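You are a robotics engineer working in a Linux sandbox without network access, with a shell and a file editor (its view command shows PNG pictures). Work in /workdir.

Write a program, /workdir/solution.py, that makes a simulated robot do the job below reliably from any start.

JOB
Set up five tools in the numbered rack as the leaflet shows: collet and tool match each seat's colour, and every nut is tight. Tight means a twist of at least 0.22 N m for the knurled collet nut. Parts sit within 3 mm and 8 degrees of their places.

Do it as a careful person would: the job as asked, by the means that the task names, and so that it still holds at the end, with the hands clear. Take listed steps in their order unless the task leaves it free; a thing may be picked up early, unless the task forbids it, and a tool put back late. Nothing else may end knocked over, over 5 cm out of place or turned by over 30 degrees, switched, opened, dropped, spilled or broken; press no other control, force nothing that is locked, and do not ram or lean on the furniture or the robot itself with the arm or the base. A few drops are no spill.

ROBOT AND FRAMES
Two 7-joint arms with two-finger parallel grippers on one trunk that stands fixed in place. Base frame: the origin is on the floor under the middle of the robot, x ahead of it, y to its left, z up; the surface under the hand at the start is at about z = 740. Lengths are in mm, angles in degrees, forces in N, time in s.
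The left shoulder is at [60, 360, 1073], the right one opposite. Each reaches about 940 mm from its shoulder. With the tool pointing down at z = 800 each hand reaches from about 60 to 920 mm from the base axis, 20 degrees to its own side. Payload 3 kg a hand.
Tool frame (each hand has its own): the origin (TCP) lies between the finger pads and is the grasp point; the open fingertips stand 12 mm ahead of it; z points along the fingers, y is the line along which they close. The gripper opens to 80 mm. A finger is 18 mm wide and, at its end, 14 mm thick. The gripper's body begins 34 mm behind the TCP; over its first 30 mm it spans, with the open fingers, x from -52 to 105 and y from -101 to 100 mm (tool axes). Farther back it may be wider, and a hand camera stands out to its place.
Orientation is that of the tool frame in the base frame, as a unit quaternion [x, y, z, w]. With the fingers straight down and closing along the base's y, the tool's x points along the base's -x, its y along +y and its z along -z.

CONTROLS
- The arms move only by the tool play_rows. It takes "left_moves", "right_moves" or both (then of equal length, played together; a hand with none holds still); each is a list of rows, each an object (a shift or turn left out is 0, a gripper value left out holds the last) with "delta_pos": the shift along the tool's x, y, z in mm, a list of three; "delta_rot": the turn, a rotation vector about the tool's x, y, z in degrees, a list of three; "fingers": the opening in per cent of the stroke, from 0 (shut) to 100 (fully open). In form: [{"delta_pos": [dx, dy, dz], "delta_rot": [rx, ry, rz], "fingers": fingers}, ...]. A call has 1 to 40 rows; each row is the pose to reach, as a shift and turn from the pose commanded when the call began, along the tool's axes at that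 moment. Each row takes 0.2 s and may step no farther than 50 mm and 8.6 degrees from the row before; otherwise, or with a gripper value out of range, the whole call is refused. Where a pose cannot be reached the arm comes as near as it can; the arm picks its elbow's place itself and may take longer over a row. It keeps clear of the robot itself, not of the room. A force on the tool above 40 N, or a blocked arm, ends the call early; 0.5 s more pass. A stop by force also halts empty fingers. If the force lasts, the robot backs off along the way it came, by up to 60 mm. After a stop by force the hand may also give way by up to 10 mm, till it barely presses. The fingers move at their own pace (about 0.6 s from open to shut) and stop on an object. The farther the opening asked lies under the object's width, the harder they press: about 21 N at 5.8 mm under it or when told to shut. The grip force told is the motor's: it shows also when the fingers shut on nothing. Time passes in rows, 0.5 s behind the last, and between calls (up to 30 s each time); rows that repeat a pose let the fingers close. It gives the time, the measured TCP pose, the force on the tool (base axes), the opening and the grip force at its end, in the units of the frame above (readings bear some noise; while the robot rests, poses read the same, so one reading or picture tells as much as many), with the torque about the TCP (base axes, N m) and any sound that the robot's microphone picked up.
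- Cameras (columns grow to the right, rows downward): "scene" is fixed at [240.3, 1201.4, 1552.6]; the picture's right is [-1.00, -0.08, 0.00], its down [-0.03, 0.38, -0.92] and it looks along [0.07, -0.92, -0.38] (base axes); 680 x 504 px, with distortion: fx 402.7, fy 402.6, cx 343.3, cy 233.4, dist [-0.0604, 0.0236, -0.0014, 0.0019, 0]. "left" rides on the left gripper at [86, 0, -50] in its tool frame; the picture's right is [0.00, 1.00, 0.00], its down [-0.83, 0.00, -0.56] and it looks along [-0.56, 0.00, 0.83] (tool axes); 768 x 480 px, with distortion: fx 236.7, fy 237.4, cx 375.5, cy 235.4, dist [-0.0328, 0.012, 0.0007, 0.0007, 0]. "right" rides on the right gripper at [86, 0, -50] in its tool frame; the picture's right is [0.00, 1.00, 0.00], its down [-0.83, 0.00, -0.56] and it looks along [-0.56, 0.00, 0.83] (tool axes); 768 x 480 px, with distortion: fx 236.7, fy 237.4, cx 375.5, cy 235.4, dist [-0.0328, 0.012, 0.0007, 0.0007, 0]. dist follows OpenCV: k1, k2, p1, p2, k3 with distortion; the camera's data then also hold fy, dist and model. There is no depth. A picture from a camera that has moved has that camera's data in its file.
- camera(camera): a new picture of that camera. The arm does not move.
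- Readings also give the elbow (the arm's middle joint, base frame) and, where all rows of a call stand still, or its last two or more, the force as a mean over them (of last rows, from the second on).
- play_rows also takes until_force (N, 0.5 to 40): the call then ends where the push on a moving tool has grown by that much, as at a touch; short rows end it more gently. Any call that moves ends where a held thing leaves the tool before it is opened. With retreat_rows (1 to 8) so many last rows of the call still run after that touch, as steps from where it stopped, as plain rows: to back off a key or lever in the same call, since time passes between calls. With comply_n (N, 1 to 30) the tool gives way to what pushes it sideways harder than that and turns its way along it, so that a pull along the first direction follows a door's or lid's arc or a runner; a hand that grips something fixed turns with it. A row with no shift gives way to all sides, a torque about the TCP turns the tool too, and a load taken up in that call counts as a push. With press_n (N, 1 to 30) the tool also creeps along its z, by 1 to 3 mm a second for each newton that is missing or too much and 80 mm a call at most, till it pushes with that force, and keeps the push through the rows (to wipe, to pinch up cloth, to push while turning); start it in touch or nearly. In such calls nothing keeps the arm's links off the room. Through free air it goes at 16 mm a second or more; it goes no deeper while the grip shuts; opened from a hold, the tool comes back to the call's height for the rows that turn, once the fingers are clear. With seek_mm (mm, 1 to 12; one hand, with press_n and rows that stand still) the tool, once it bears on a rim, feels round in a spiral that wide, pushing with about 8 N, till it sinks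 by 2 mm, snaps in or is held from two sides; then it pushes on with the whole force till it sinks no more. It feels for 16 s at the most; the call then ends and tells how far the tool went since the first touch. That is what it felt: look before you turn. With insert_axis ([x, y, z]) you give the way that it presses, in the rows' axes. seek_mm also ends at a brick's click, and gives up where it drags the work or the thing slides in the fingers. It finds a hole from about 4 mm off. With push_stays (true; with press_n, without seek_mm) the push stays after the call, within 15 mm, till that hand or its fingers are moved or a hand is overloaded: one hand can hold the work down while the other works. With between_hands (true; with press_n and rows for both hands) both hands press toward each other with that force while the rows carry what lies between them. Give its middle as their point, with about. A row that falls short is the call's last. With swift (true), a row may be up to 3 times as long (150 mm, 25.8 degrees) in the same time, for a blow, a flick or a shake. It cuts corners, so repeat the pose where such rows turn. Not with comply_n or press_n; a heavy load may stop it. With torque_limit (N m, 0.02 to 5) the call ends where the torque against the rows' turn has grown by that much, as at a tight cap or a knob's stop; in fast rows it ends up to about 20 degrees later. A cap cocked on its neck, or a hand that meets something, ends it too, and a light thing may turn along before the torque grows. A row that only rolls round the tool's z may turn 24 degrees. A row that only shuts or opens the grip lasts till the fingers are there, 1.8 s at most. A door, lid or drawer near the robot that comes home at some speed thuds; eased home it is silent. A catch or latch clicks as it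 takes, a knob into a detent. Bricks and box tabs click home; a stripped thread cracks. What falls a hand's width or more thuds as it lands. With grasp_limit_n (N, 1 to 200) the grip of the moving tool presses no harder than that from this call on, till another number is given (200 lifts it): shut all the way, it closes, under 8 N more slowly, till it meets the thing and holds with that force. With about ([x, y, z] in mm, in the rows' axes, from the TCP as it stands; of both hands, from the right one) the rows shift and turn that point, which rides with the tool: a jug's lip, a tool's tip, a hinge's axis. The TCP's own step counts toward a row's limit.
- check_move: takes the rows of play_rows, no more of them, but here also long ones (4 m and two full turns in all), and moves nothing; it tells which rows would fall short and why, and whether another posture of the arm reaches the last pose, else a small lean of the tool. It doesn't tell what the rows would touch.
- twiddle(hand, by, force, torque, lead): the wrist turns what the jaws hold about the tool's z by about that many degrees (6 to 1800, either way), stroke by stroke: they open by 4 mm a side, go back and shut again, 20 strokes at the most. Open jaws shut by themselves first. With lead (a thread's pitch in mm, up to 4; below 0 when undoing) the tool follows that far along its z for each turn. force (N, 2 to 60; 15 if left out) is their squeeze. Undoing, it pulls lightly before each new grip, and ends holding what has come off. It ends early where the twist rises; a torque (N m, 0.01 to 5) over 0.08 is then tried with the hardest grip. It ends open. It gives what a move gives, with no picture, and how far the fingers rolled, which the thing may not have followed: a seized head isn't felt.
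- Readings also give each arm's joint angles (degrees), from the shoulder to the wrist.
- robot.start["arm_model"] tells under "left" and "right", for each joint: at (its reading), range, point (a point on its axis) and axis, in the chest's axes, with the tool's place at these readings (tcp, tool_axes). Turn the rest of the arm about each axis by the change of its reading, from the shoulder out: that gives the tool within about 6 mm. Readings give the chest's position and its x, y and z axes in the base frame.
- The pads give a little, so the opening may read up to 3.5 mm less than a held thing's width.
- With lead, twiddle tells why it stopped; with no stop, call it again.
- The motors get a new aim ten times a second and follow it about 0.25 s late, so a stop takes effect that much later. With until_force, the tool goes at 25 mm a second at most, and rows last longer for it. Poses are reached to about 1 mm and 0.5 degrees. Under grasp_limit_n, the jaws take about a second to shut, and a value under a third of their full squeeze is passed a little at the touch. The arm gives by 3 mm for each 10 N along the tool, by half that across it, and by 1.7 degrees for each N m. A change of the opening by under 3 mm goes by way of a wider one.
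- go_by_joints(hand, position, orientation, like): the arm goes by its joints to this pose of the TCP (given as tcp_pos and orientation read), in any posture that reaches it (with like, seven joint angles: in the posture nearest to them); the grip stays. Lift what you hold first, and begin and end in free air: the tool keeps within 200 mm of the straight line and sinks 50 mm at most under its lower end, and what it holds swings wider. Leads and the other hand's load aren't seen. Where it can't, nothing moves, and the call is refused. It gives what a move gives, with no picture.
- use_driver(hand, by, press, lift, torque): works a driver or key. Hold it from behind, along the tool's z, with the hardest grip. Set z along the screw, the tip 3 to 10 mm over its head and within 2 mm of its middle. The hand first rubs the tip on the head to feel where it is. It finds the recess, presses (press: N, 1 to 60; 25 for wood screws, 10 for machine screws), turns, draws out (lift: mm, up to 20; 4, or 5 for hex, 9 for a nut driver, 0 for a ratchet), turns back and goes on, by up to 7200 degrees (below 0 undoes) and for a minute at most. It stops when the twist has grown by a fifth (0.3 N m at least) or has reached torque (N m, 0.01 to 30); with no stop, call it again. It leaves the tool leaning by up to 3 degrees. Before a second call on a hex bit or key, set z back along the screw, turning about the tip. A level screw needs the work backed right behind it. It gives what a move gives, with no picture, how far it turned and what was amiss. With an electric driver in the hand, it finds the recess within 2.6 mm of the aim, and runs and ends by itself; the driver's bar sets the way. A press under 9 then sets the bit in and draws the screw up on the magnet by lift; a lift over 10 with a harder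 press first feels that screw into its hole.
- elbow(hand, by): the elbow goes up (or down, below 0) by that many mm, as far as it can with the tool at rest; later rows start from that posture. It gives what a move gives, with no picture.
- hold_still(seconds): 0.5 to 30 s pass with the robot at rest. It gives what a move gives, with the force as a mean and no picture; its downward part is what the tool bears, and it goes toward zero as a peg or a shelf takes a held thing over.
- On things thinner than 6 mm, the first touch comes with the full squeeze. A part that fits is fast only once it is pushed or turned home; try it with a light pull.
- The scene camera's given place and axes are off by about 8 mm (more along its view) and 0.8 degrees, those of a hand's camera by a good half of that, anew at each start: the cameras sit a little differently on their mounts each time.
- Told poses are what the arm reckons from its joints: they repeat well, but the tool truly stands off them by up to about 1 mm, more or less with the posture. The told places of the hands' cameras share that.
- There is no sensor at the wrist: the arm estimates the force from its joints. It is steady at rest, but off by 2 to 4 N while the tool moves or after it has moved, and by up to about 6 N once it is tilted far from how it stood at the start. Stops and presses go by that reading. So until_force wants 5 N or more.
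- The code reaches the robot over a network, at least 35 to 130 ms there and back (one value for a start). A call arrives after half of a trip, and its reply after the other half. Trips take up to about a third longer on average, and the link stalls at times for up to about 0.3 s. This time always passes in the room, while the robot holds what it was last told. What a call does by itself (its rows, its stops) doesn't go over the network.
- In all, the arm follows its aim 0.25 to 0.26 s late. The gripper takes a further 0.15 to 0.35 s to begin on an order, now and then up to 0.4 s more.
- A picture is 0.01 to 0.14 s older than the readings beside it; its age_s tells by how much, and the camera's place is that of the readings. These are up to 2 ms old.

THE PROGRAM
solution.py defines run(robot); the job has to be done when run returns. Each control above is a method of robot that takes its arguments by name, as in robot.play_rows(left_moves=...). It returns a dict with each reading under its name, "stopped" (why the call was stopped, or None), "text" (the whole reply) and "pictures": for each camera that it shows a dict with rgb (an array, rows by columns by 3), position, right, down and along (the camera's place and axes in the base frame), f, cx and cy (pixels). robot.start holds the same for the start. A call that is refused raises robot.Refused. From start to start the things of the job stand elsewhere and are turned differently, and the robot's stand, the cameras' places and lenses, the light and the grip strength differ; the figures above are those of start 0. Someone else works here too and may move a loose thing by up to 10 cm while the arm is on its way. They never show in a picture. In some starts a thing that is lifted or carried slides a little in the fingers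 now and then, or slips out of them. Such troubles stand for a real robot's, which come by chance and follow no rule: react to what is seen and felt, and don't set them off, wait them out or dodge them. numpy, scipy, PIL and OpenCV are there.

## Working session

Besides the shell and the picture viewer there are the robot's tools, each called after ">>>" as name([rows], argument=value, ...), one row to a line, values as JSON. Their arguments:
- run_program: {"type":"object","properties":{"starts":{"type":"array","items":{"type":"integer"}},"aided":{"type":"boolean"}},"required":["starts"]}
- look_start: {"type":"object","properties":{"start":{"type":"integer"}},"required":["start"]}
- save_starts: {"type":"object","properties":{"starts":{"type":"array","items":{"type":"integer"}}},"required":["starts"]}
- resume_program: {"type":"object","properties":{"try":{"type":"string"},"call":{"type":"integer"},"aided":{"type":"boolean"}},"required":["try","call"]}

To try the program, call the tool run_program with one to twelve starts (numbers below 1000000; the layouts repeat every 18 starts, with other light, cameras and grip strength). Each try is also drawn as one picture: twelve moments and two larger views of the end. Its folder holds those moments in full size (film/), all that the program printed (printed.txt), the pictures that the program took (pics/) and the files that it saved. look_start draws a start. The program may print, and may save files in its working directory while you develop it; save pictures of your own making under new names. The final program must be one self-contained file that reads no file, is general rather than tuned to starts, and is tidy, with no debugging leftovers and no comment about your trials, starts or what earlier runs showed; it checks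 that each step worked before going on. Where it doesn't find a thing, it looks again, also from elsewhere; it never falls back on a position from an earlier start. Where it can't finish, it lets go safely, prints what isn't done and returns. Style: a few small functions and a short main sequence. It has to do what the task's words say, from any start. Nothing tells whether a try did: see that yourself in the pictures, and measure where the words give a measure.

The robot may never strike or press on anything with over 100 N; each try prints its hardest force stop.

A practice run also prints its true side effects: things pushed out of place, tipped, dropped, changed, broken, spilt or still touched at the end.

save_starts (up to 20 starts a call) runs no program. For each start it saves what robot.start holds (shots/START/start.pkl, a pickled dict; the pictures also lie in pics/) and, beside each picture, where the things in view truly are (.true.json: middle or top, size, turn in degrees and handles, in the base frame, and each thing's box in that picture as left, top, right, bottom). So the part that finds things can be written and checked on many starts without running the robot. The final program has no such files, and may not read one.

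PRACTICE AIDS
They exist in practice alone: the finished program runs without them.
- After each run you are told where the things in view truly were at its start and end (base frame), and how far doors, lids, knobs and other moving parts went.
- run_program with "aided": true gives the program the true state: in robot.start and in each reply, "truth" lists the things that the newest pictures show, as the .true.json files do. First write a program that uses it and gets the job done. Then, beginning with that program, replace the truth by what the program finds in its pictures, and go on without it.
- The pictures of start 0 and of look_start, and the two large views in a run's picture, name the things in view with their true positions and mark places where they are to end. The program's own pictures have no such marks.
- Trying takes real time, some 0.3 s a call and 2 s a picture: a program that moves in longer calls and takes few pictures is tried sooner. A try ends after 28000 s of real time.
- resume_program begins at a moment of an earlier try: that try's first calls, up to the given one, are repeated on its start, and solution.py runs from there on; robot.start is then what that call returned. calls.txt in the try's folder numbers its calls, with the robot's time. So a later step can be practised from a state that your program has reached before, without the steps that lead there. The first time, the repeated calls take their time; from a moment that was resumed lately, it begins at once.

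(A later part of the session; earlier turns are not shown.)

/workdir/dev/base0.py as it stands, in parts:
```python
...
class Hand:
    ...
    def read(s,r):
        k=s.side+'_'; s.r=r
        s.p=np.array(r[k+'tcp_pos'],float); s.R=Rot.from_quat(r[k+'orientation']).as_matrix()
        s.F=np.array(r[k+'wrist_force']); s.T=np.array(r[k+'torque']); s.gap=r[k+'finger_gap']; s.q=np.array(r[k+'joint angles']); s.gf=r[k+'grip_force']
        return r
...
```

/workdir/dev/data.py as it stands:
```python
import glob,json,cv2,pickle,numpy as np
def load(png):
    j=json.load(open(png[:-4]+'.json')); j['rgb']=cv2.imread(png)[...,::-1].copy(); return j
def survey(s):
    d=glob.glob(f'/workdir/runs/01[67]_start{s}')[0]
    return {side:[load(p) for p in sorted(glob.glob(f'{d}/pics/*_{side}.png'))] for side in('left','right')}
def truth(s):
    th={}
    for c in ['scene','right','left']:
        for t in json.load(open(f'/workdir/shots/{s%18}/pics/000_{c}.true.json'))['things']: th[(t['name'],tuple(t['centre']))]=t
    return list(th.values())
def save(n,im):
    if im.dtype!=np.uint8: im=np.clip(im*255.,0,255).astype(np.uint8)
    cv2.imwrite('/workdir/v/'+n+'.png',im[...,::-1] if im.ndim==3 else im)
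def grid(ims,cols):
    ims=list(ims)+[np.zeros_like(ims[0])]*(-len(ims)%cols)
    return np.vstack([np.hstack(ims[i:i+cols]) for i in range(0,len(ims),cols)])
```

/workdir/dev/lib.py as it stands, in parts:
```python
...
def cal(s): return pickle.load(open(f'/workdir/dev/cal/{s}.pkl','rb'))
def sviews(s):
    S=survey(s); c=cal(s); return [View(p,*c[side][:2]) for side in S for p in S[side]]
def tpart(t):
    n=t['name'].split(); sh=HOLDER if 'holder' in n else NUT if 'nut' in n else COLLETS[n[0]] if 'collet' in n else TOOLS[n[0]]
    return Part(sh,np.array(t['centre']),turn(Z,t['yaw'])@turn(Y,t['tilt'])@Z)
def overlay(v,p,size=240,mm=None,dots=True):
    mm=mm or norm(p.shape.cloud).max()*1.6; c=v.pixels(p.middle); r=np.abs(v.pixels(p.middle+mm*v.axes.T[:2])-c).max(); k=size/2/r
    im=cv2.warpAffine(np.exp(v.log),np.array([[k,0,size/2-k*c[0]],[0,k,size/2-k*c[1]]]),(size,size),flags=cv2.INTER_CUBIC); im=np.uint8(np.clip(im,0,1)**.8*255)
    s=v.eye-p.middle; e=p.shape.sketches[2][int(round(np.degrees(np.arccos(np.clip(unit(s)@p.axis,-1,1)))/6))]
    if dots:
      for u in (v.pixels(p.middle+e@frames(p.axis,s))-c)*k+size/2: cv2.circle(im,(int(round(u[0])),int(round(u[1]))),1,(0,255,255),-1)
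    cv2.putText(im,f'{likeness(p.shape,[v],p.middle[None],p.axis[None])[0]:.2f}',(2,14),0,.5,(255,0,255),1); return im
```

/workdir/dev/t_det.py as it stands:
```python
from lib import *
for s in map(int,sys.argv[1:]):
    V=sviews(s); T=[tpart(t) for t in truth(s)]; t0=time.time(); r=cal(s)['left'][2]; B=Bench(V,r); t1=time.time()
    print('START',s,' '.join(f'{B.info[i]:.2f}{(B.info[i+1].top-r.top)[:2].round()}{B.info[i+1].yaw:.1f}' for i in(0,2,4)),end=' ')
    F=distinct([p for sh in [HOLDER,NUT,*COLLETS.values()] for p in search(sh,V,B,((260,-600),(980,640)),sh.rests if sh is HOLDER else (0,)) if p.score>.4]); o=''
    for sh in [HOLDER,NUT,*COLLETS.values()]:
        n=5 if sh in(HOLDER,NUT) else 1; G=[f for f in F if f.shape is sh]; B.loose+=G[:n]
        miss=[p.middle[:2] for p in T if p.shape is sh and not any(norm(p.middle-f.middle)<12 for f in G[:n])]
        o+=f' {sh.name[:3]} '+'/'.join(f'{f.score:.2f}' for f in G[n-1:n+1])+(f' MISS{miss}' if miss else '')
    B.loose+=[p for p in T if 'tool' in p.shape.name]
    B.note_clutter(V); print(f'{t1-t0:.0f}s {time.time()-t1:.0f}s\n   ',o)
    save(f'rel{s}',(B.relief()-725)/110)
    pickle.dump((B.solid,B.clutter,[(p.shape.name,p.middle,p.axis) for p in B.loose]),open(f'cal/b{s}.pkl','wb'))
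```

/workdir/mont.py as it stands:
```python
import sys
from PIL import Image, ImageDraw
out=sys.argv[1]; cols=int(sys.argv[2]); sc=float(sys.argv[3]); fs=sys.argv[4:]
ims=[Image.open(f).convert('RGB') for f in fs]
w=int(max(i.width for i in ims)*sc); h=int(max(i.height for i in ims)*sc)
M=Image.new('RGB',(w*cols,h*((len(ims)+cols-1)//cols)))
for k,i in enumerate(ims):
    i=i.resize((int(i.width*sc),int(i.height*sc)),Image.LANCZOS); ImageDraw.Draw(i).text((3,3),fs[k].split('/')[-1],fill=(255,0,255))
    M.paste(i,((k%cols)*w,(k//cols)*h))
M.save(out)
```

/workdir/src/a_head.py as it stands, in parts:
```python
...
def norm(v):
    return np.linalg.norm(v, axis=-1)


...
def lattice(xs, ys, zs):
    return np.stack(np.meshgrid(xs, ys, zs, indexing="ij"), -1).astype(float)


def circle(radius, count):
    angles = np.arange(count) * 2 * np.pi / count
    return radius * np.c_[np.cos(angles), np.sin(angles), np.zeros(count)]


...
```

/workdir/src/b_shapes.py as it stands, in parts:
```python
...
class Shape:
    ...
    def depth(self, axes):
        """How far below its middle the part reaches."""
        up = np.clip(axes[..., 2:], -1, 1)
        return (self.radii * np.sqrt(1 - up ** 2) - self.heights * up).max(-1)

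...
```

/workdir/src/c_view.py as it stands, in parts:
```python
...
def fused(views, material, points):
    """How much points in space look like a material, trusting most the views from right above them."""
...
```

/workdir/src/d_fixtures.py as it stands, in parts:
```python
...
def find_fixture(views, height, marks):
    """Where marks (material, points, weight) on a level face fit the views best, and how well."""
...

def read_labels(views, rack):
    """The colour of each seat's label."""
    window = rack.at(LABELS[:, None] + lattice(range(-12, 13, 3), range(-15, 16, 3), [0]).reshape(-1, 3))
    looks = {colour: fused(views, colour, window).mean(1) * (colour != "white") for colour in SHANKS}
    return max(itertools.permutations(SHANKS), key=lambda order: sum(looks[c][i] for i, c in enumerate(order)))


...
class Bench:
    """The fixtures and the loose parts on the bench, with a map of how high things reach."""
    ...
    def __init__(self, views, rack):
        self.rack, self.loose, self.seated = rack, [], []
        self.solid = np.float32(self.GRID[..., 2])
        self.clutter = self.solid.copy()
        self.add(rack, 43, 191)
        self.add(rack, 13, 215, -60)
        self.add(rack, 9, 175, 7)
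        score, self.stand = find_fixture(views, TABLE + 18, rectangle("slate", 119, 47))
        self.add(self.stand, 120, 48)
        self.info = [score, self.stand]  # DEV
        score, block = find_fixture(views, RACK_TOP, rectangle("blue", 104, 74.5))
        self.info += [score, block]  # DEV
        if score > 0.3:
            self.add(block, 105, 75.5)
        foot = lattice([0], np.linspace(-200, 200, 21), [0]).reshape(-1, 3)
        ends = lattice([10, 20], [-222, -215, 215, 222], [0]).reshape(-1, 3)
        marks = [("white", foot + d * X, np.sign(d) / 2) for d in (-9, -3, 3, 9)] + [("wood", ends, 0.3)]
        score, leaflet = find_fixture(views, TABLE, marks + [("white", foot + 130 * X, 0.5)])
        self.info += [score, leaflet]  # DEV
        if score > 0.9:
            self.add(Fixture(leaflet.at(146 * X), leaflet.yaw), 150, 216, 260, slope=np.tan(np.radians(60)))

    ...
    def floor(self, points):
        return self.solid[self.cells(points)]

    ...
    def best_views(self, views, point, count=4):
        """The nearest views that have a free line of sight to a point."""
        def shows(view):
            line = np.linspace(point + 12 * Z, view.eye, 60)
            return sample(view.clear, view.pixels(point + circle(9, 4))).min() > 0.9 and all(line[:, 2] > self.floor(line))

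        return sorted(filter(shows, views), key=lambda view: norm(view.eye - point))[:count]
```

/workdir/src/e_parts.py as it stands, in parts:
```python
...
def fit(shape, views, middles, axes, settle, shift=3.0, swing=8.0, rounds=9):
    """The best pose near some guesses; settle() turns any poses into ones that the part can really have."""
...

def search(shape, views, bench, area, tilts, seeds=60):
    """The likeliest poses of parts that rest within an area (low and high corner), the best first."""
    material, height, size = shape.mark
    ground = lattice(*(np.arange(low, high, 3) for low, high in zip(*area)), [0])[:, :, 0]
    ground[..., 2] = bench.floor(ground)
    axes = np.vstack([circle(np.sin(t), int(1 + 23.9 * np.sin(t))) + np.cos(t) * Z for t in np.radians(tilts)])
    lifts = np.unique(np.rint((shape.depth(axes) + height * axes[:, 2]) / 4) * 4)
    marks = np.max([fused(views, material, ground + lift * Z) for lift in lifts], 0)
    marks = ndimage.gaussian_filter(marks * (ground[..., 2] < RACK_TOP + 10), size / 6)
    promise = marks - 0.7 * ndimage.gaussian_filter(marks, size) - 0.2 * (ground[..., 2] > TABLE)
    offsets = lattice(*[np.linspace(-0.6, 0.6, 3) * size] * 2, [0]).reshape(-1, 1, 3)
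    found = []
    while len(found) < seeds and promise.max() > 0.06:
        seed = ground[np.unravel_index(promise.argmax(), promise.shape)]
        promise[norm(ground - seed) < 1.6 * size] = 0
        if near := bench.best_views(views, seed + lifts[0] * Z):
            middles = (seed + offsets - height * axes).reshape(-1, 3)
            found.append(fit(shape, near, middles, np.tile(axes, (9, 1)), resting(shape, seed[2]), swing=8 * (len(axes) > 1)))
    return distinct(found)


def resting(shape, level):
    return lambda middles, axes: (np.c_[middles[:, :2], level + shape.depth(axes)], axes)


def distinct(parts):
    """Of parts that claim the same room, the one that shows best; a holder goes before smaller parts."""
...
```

```bash
cd /workdir && python mont.py v/a.png 2 1 runs/016_start0/pics/00{3,8}_left.png runs/016_start0/pics/0{28,30}_right.png && echo ok
```

```text
ok
```

View /workdir/v/a.png

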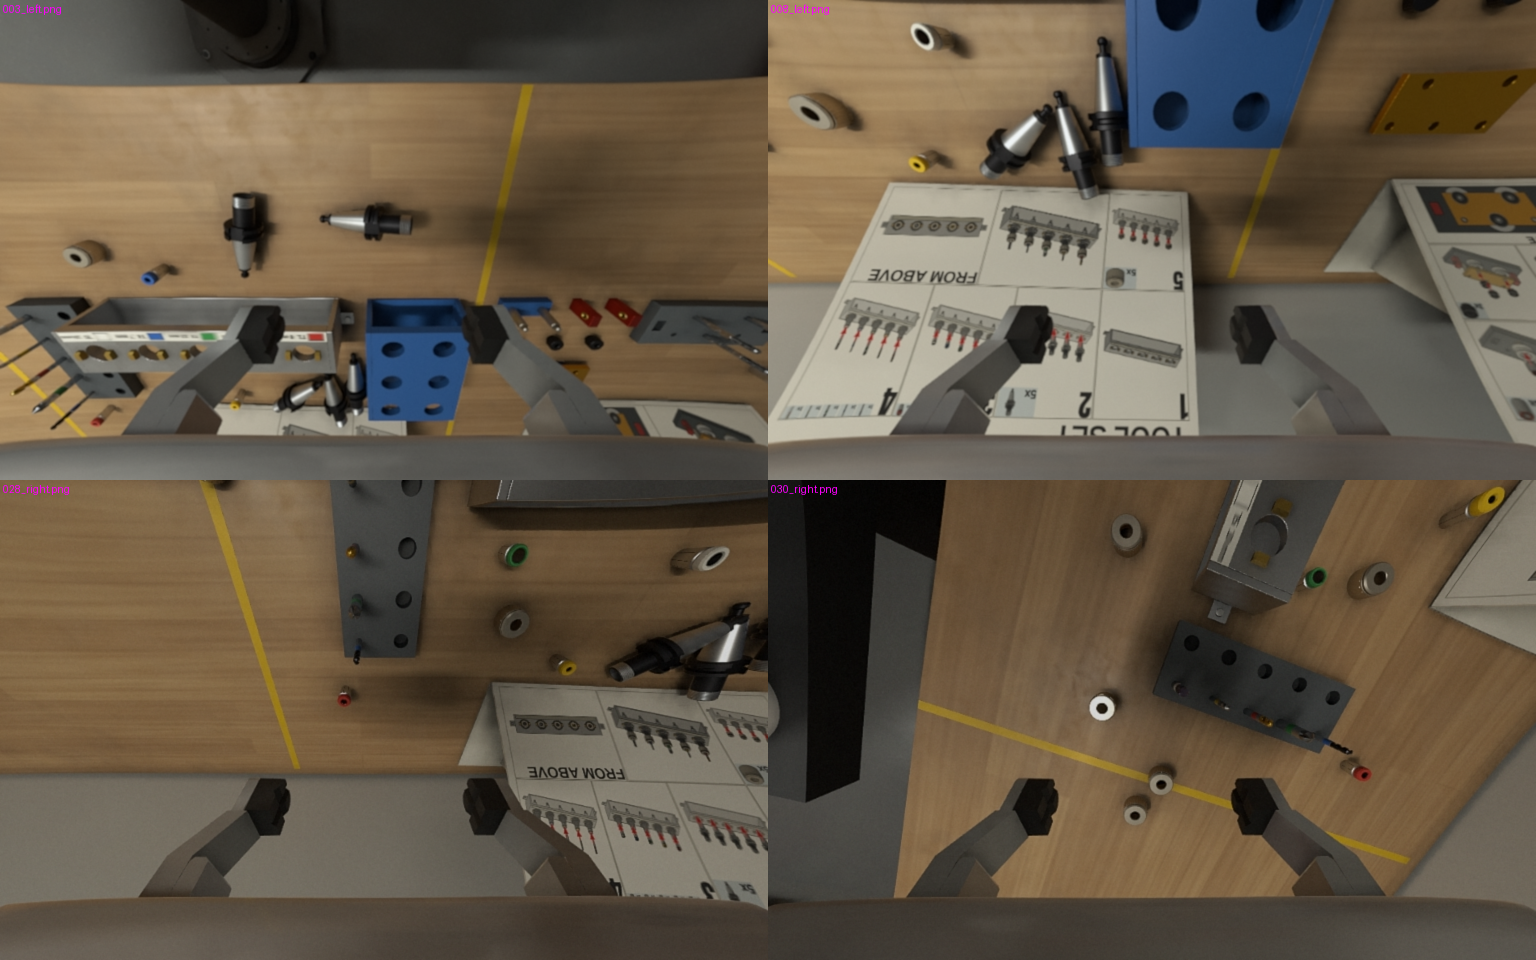

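```bash
cd /workdir && cat dev/t_cal.py dev/e8.py dev/e7.py && python - <<'EOF'
import re
p='src/e_parts.py'; s=open(p).read()
a=s.index('def search('); b=s.index('def resting(')
s=s[:a]+'''def search(shape, views, bench, area, level, tilts, seeds=40):
    """The likeliest poses of parts that rest at a level within an area (low and high corner), the best first."""
    material, height, size = shape.mark
    ground = lattice(*(np.arange(low, high, 3) for low, high in zip(*area)), [level])[:, :, 0]
    axes = np.vstack([circle(np.sin(t), int(1 + 23.9 * np.sin(t))) + np.cos(t) * Z for t in np.radians(tilts)])
    lifts = np.unique(np.rint((shape.depth(axes) + height * axes[:, 2]) / 4) * 4)
    marks = ndimage.gaussian_filter(np.max([fused(views, material, ground + lift * Z) for lift in lifts], 0), size / 6)
    promise = (marks - ndimage.grey_opening(marks, (1, 2 * size))).clip(None, marks - ndimage.grey_opening(marks, (2 * size, 1)))
    promise *= abs(bench.floor(ground) - level - 4) < 11
    offsets = lattice(*[np.linspace(-0.6, 0.6, 3 if len(axes) > 1 else 7) * size] * 2, [0]).reshape(-1, 1, 3)
    found = []
    while len(found) < seeds and promise.max() > 0.06:
        seed = ground[np.unravel_index(promise.argmax(), promise.shape)]
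        promise[norm(ground - seed) < 1.6 * size] = 0
        if near := bench.best_views(views, seed + lifts[0] * Z):
            guesses = (seed + offsets - height * axes).reshape(-1, 3), np.tile(axes, (len(offsets), 1))
            found.append(fit(shape, near, *guesses, resting(shape, level), swing=8 * (len(axes) > 1)))
    return distinct(found)


'''+s[b:]
open(p,'w').write(s)
p='src/d_fixtures.py'; s=open(p).read()
a=s.index('        foot = lattice([0]'); b=s.index('        self.info += [score, leaflet]')
s=s[:a]+'''        score, leaflet = find_leaflet(views)
'''+s[b:]
s=s.replace('''def read_labels(''','''def find_leaflet(views):
    """The middle of the leaflet's foot."""
    foot = lattice([0], np.linspace(-205, 205, 42), [0]).reshape(-1, 3)
    inner, outer = (lattice([6, 12], np.r_[ends, -ends], [0]).reshape(-1, 3) for ends in np.array([[190, 198, 205], [216, 224, 232]]))
    marks = [("steel", foot + d * X, np.sign(d) / 2) for d in (-9, -3, 3, 9)]
    return find_fixture(views, TABLE, marks + [("steel", inner, 0.3), ("steel", outer, -0.3), ("white", foot + 130 * X, 0.5)])


def read_labels(''')
open(p,'w').write(s)
p='dev/t_det.py'; s=open(p).read()
s=s.replace("((260,-600),(980,640)),","((260,-600),(980,640)),TABLE,")
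s=s.replace("    B.loose+=[p for p in T if 'tool' in p.shape.name]\n","""    o+='\\n    tools'
    for sh in TOOLS.values():
        G=search(sh,V,B,(B.stand.top[:2]-130,B.stand.top[:2]+130),TABLE+4,(0,)); t=[p for p in T if p.shape is sh][0]; B.loose+=G[:1]
        o+=' '+'/'.join(f'{f.score:.2f}' for f in G[:2])+(f' e{norm(G[0].middle-t.middle):.0f}' if G else 'NONE')
""")
open(p,'w').write(s)
EOF
cd dev && (OMP_NUM_THREADS=1 python t_det.py 0 1 2 3 4 5 6 7 8 > /tmp/d1.txt 2>&1 & OMP_NUM_THREADS=1 python t_det.py 9 10 11 12 13 14 15 16 17 > /tmp/d2.txt 2>&1; wait; cat /tmp/d1.txt /tmp/d2.txt)
```

```text
from lib import *
for s in map(int,sys.argv[1:]):
    S=survey(s); out={}; t=time.time()
    V={side:[View(p,np.zeros(6),colour_gain(S[side])) for p in S[side]] for side in S}; A=V['left']+V['right']
    sc,rack=find_rack(A); col=read_labels(A,rack)
    w=np.array([t for t in truth(s) if 'white banded' in t['name']][0]['centre'])+[21,302,31]
    print(s,round(sc,2),rack.top-w,round(rack.yaw,1),''.join(c[0] for c in col),round(time.time()-t,1))
    for side in S:
        m,r=calibrate(V[side],rack,col); out[side]=(m,colour_gain(S[side]),r)
        print('   ',side.ljust(5),m,(r.top-w)[:2],round(r.yaw,2),calibrate.info[0],round(calibrate.info[1],2),calibrate.info[2][:6])
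    pickle.dump(out,open(f'/workdir/dev/cal/{s}.pkl','wb'))
def run(robot):
    L,R=hands(robot)
    S=np.array([630.2,3.3,812.])
    L.move(f=60); L.move(S+Z*100); go(L,S+Z*120,down(0))
    c=np.array([714.3,202.7,772.]); L.move(c+Z*160,down(0),f=40); exact(L,c+Z*20)
    exact(L,c-Z*1); L.move(f=0)
    L.move(c+Z*160); L.move(S+Z*120)
    exact(L,S+Z*92); L.move(S+Z*70,step=3); sh(L,'in')
    L.move(f=40); L.move(S+Z*90); tr(L,'white collet')
    go(L,S+Z*120,down(0))
    c=np.array([609,-150.5,819.]); L.move(c+Z*110,f=30); L.move(c+Z*20); exact(L,c-Z*14); L.move(f=0); sh(L,'tool')
    L.move(c+Z*20,step=8); L.move(c+Z*160); L.move(S+Z*165)
    for dx,dy in[(0,0),(0,.7),(0,-.7),(0,1.4),(0,-1.4),(0,2),(0,-2),(.7,0),(-.7,0),(1.4,0),(-1.4,0),(0.01,0)]:
        exact(L,S+[dx,dy,130]); p0=L.p.copy(); L.move(L.cp-Z*6,step=1,hold=2); print(dx,dy,(p0-S).round(1),(L.p-S).round(1),(L.p-L.cp).round(1),L.F); tr(L,'white band')
        if dx!=0.01: L.move([*L.cp[:2],812+130],step=8)
    L.move(S+Z*98,step=3,until_force=8);sh(L,'in')
    L.move(f=40); L.move(S+Z*135); tr(L,'white band'); tr(L,'white collet')
    c=np.array([503,-21,764.]); L.move(c+Z*190,f=60); go(L,c+Z*120,down(-30)); exact(L,c+Z*20);  exact(L,c+Z*2); L.move(f=0); sh(L,'nut')
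    L.move(c+Z*200); L.move(S+Z*150,down(0)); exact(L,S+Z*140); L.pic()
    L.move(S+Z*110,step=6); sh(L,'over'); L.pic()
    exact(L,S+Z*88); L.move(S+Z*70,step=1,until_force=5); sh(L,'nut touch'); tr(L,'nut')
    for k in range(2):
        r=L.read(robot.twiddle(hand='left',by=360,force=20,torque=0.3,lead=1.5)); sh(L,'tw'); print(r['stopped']); tr(L,'nut')
def run(robot):
    L,R=hands(robot)
    go(R,[450,-400,1050],down())
    a=rot(Z,91)@rot([0,1,0],76)@Z;o=np.array([452,386,759.6])
    G=down(91,20); p=o+a*48
    go(L,p+Z*120,G,[10,10,0,130,0,30,90])
    L.move(p+Z*30,f=50); L.move(p,step=15)
    L.move(f=0)
    L.move(p+Z*130-a*30,step=15)
    L.move(p+Z*230,down(91,0),hold=5); t=tr(L,'holder')
    S=np.array([630,3,812.]); P=down(0,-t['tilt'])
    go(L,S+Z*170,P)
    L.move(S+Z*70,step=15)
    L.move(S+Z*35,step=3,until_force=8)
    L.move(f=50); L.move(L.cp+Z*40); t=tr(L,'holder'); c=np.array(t['centre'])+[.5,1,0]; go(L,c+Z*90,down(45)); exact(L,c+Z*53); L.move(f=0); sh(L,'regrip')
    L.move(L.cp+Z*5)
    for dx,dy,da in[(0,0,0),(1,0,0),(-1,0,0),(2,0,0),(-2,0,0),(0,1,0),(0,-1,0),(0,2,0),(0,-2,0),(0,0,3),(0,0,-3),(0,0,6),(0,0,-6),(0,0,0)]:
        p0=probe(L,S+[dx,dy,59],18,down(-45+da)); print(dx,dy,da,(p0-S).round(1),(L.p-S).round(1))
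        if dx==dy==da==0: tr(L,'holder')
        L.move([*L.cp[:2],812+59])
    L.move(hold=10,press_n=8,seek_mm=3); sh(L,'seek'); tr(L,'holder')
START 0 0.84[  77. -274.]0.0 0.68[ 64. 310.]0.0 1.42[250. 102.]-2.2 5s 14s
     hol 0.58 nut 0.59 red 0.82 yel 0.81 gre 0.79 blu 0.59/0.59 whi 0.72
    tools 0.55 e2 0.52/0.39 e3 0.60/0.38 e2 0.69 e2 0.56/0.29 e2
START 1 0.72[  76. -274.]-0.6 0.65[ 65. 310.]0.0 1.71[252.   8.]0.0 5s 11s
     hol 0.70/0.53 nut 0.63 red 0.79/0.49 yel 0.77/0.46 gre 0.73 blu 0.81/0.45 whi 0.79/0.50
    tools 0.68 e1 0.56/0.40 e1 0.70 e1 0.65 e1 0.67/0.38 e1
START 2 0.76[  74. -273.]0.0 0.66[ 65. 309.]0.0 1.72[236.  10.]0.0 5s 11s
     hol 0.62 nut 0.67/0.48 red 0.83/0.52 yel 0.79/0.42 gre 0.82 blu 0.84 whi 0.82/0.40
    tools 0.68 e1 0.59/0.38 e1 0.70/0.26 e1 0.70 e1 0.69/0.38 e1
START 3 0.78[  75. -273.]0.0 0.72[ 64. 310.]0.0 1.63[242. -18.]1.2 5s 12s
     hol 0.65 nut 0.63 red 0.71/0.58 yel 0.86 gre 0.72 blu 0.73 whi 0.80/0.40
    tools 0.65 e1 0.53/0.37 e1 0.59/0.42 e1 0.63 e1 0.60/0.38 e1
START 4 0.76[  73. -274.]0.0 0.71[ 64. 312.]0.0 1.67[231.  19.]0.4 6s 11s
     hol 0.69/0.40 nut 0.63/0.42 red 0.78/0.57 yel 0.76/0.41 gre 0.73 blu 0.79/0.43 whi 0.78/0.44
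    tools 0.62 e1 0.45/0.39 e1 0.64/0.41 e1 0.66/0.36 e2 0.58/0.32 e1
START 5 0.78[  76. -274.]0.0 0.60[ 65. 310.]0.0 1.67[250.  -0.]2.0 5s 12s
     hol 0.70/0.50 nut 0.63 red 0.83/0.48 yel 0.84/0.47 gre 0.81 blu 0.79/0.45 whi 0.85/0.49
    tools 0.53/0.46 e2 0.47/0.42 e2 0.62 e2 0.71/0.32 e1 0.61/0.36 e1
START 6 0.69[  68. -271.]0.0 0.71[ 63. 309.]0.0 1.54[241. -23.]1.0 5s 10s
     hol 0.64/0.46 nut 0.52 red 0.74 yel 0.59/0.43 gre 0.57 blu 0.73/0.45 whi 0.68/0.53
    tools 0.60/0.19 e6 0.42/0.41 e5 0.54 e6 0.62 e7 0.48/0.47 e5
START 7 0.78[  72. -271.]0.0 0.66[ 65. 309.]0.0 1.67[236.   4.]1.8 5s 10s
     hol 0.66/0.44 nut 0.53/0.46 red 0.72 yel 0.79/0.45 gre 0.66 blu 0.73/0.58 whi 0.80
    tools 0.53 e2 0.48/0.39 e3 0.54 e4 0.62 e4 0.50/0.40 e3
START 8 0.81[  74. -274.]0.0 0.73[ 65. 311.]0.0 1.64[228.  12.]-1.8 5s 10s
     hol 0.60 nut 0.63/0.40 red 0.73 yel 0.76 gre 0.77 blu 0.76/0.60 whi 0.77
    tools 0.55 e2 0.48/0.45 e64 0.51 e1 0.62 e1 0.51/0.40 e2
START 9 0.75[  75. -274.]0.0 0.64[ 64. 311.]0.0 1.73[240.  65.]-3.4 5s 15s
     hol 0.66/0.40 nut 0.61/0.40 red 0.82/0.62 yel 0.72 gre 0.69 blu 0.71/0.41 whi 0.79/0.41
    tools 0.63/0.45 e1 0.48/0.34 e1 0.67/0.41 e1 0.72 e1 0.63/0.49 e1
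START 10 0.83[  73. -273.]0.0 0.74[ 64. 311.]0.0 1.55[250.  21.]-1.0 5s 10s
     hol 0.62 nut 0.60 red 0.82/0.57 yel 0.82 gre 0.75 blu 0.71/0.42 whi 0.76
    tools 0.61 e2 0.51/0.44 e1 0.67 e1 0.67 e3 0.55/0.36 e2
START 11 0.68[  75. -276.]0.0 0.59[ 64. 310.]0.0 1.67[230.  60.]6.4 5s 11s
     hol 0.58/0.56 MISS[array([666., -11.])] nut 0.63/0.49 red 0.79/0.52 yel 0.81/0.45 gre 0.70 blu 0.69 whi 0.87/0.45
    tools 0.66/0.42 e4 0.59/0.43 e3 0.68 e4 0.64 e2 0.70/0.52 e3
START 12 0.78[  75. -275.]-0.2 0.61[ 64. 310.]0.0 1.52[239.  38.]-1.8 5s 12s
     hol 0.69/0.58 nut 0.65/0.48 red 0.81/0.54 yel 0.78/0.46 gre 0.74 blu 0.85/0.42 whi 0.83/0.47
    tools 0.61 e1 0.49/0.38 e1 0.67/0.42 e2 0.59 e1 0.52/0.34 e1
START 13 0.81[  75. -274.]0.0 0.62[ 64. 311.]0.0 1.34[ 241. -117.]3.0 5s 11s
     hol 0.67/0.43 nut 0.66/0.51 red 0.89 yel 0.89 gre 0.74 blu 0.79/0.58 whi 0.83/0.48
    tools 0.54 e2 0.49/0.49 e3 0.59 e2 0.74 e2 0.53/0.49 e35
START 14 0.81[  72. -273.]0.0 0.67[ 65. 311.]0.0 1.70[245.  -8.]0.4 5s 10s
     hol 0.66 nut 0.64 red 0.83/0.60 yel 0.87 gre 0.72 blu 0.77 whi 0.82/0.46
    tools 0.64/0.21 e1 0.53/0.38 e1 0.68 e1 0.72 e1 0.63/0.33 e2
START 15 0.75[  74. -273.]0.0 0.54[ 65. 312.]0.0 1.66[248.  17.]0.8 5s 11s
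     hol 0.67/0.49 nut 0.69 red 0.83/0.41 yel 0.83 gre 0.79 blu 0.82/0.44 whi 0.81/0.40
    tools 0.61 e1 0.45/0.40 e1 0.69 e1 0.71 e1 0.59/0.39 e1
START 16 0.62[  70. -271.]0.0 0.77[ 65. 309.]0.0 1.62[249.  -3.]-2.2 5s 10s
     hol 0.64 nut 0.53 red 0.75 yel 0.69 gre 0.51/0.44 blu 0.60/0.59 whi 0.60/0.48
    tools 0.45 e7 0.43/0.39 e8 0.45/0.42 e8 0.44 e7 0.39/0.38 e161
START 17 0.78[  74. -274.]-0.6 0.55[ 62. 310.]0.0 1.63[231. -62.]-1.8 5s 11s
     hol 0.64/0.45 nut 0.60 red 0.75/0.44 yel 0.64 gre 0.71 blu 0.63/0.46 whi 0.82
    tools 0.47 e2 0.48/0.38 e4 0.55 e2 0.59 e2 0.58/0.33 e3
```

```bash
cd /workdir/dev && cat > t_fp.py <<'EOF'
from lib import *
ims=[]
for s in (11,12):
    V=sviews(s); r=cal(s)['left'][2]; B=Bench(V,r); T=[tpart(t) for t in truth(s)]
    F=search(HOLDER,V,B,((260,-600),(980,640)),TABLE,HOLDER.rests)[:7]
    print(s,[(f.middle.round(),round(f.score,2)) for f in F])
    G=[f for f in F if not any(norm(p.middle-f.middle)<12 for p in T)][:2 if s==11 else 1]
    if s==11: G+=[p for p in T if p.shape is HOLDER and abs(p.middle[0]-666)<2]
    for f in G:
        vs=B.best_views(V,f.at(20)); ims+=[overlay(v,f,200) for v in vs]+[np.zeros((200,200,3),np.uint8)]*(4-len(vs))
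save('a',grid(ims,4))
EOF
python t_fp.py
```

```text
11 [(array([414., 152., 761.]), np.float64(0.7)), (array([395., 294., 763.]), np.float64(0.68)), (array([405.,  75., 763.]), np.float64(0.65)), (array([541., 649., 765.]), np.float64(0.61)), (array([626., 219., 800.]), np.float64(0.58)), (array([666., -10., 763.]), np.float64(0.56)), (array([245., 625., 799.]), np.float64(0.37))]
12 [(array([799., 109., 761.]), np.float64(0.75)), (array([687.,  83., 761.]), np.float64(0.75)), (array([431.,  69., 763.]), np.float64(0.73)), (array([530., 363., 763.]), np.float64(0.69)), (array([370., -26., 763.]), np.float64(0.69)), (array([570., 657., 761.]), np.float64(0.58)), (array([553., 585., 762.]), np.float64(0.29))]
```

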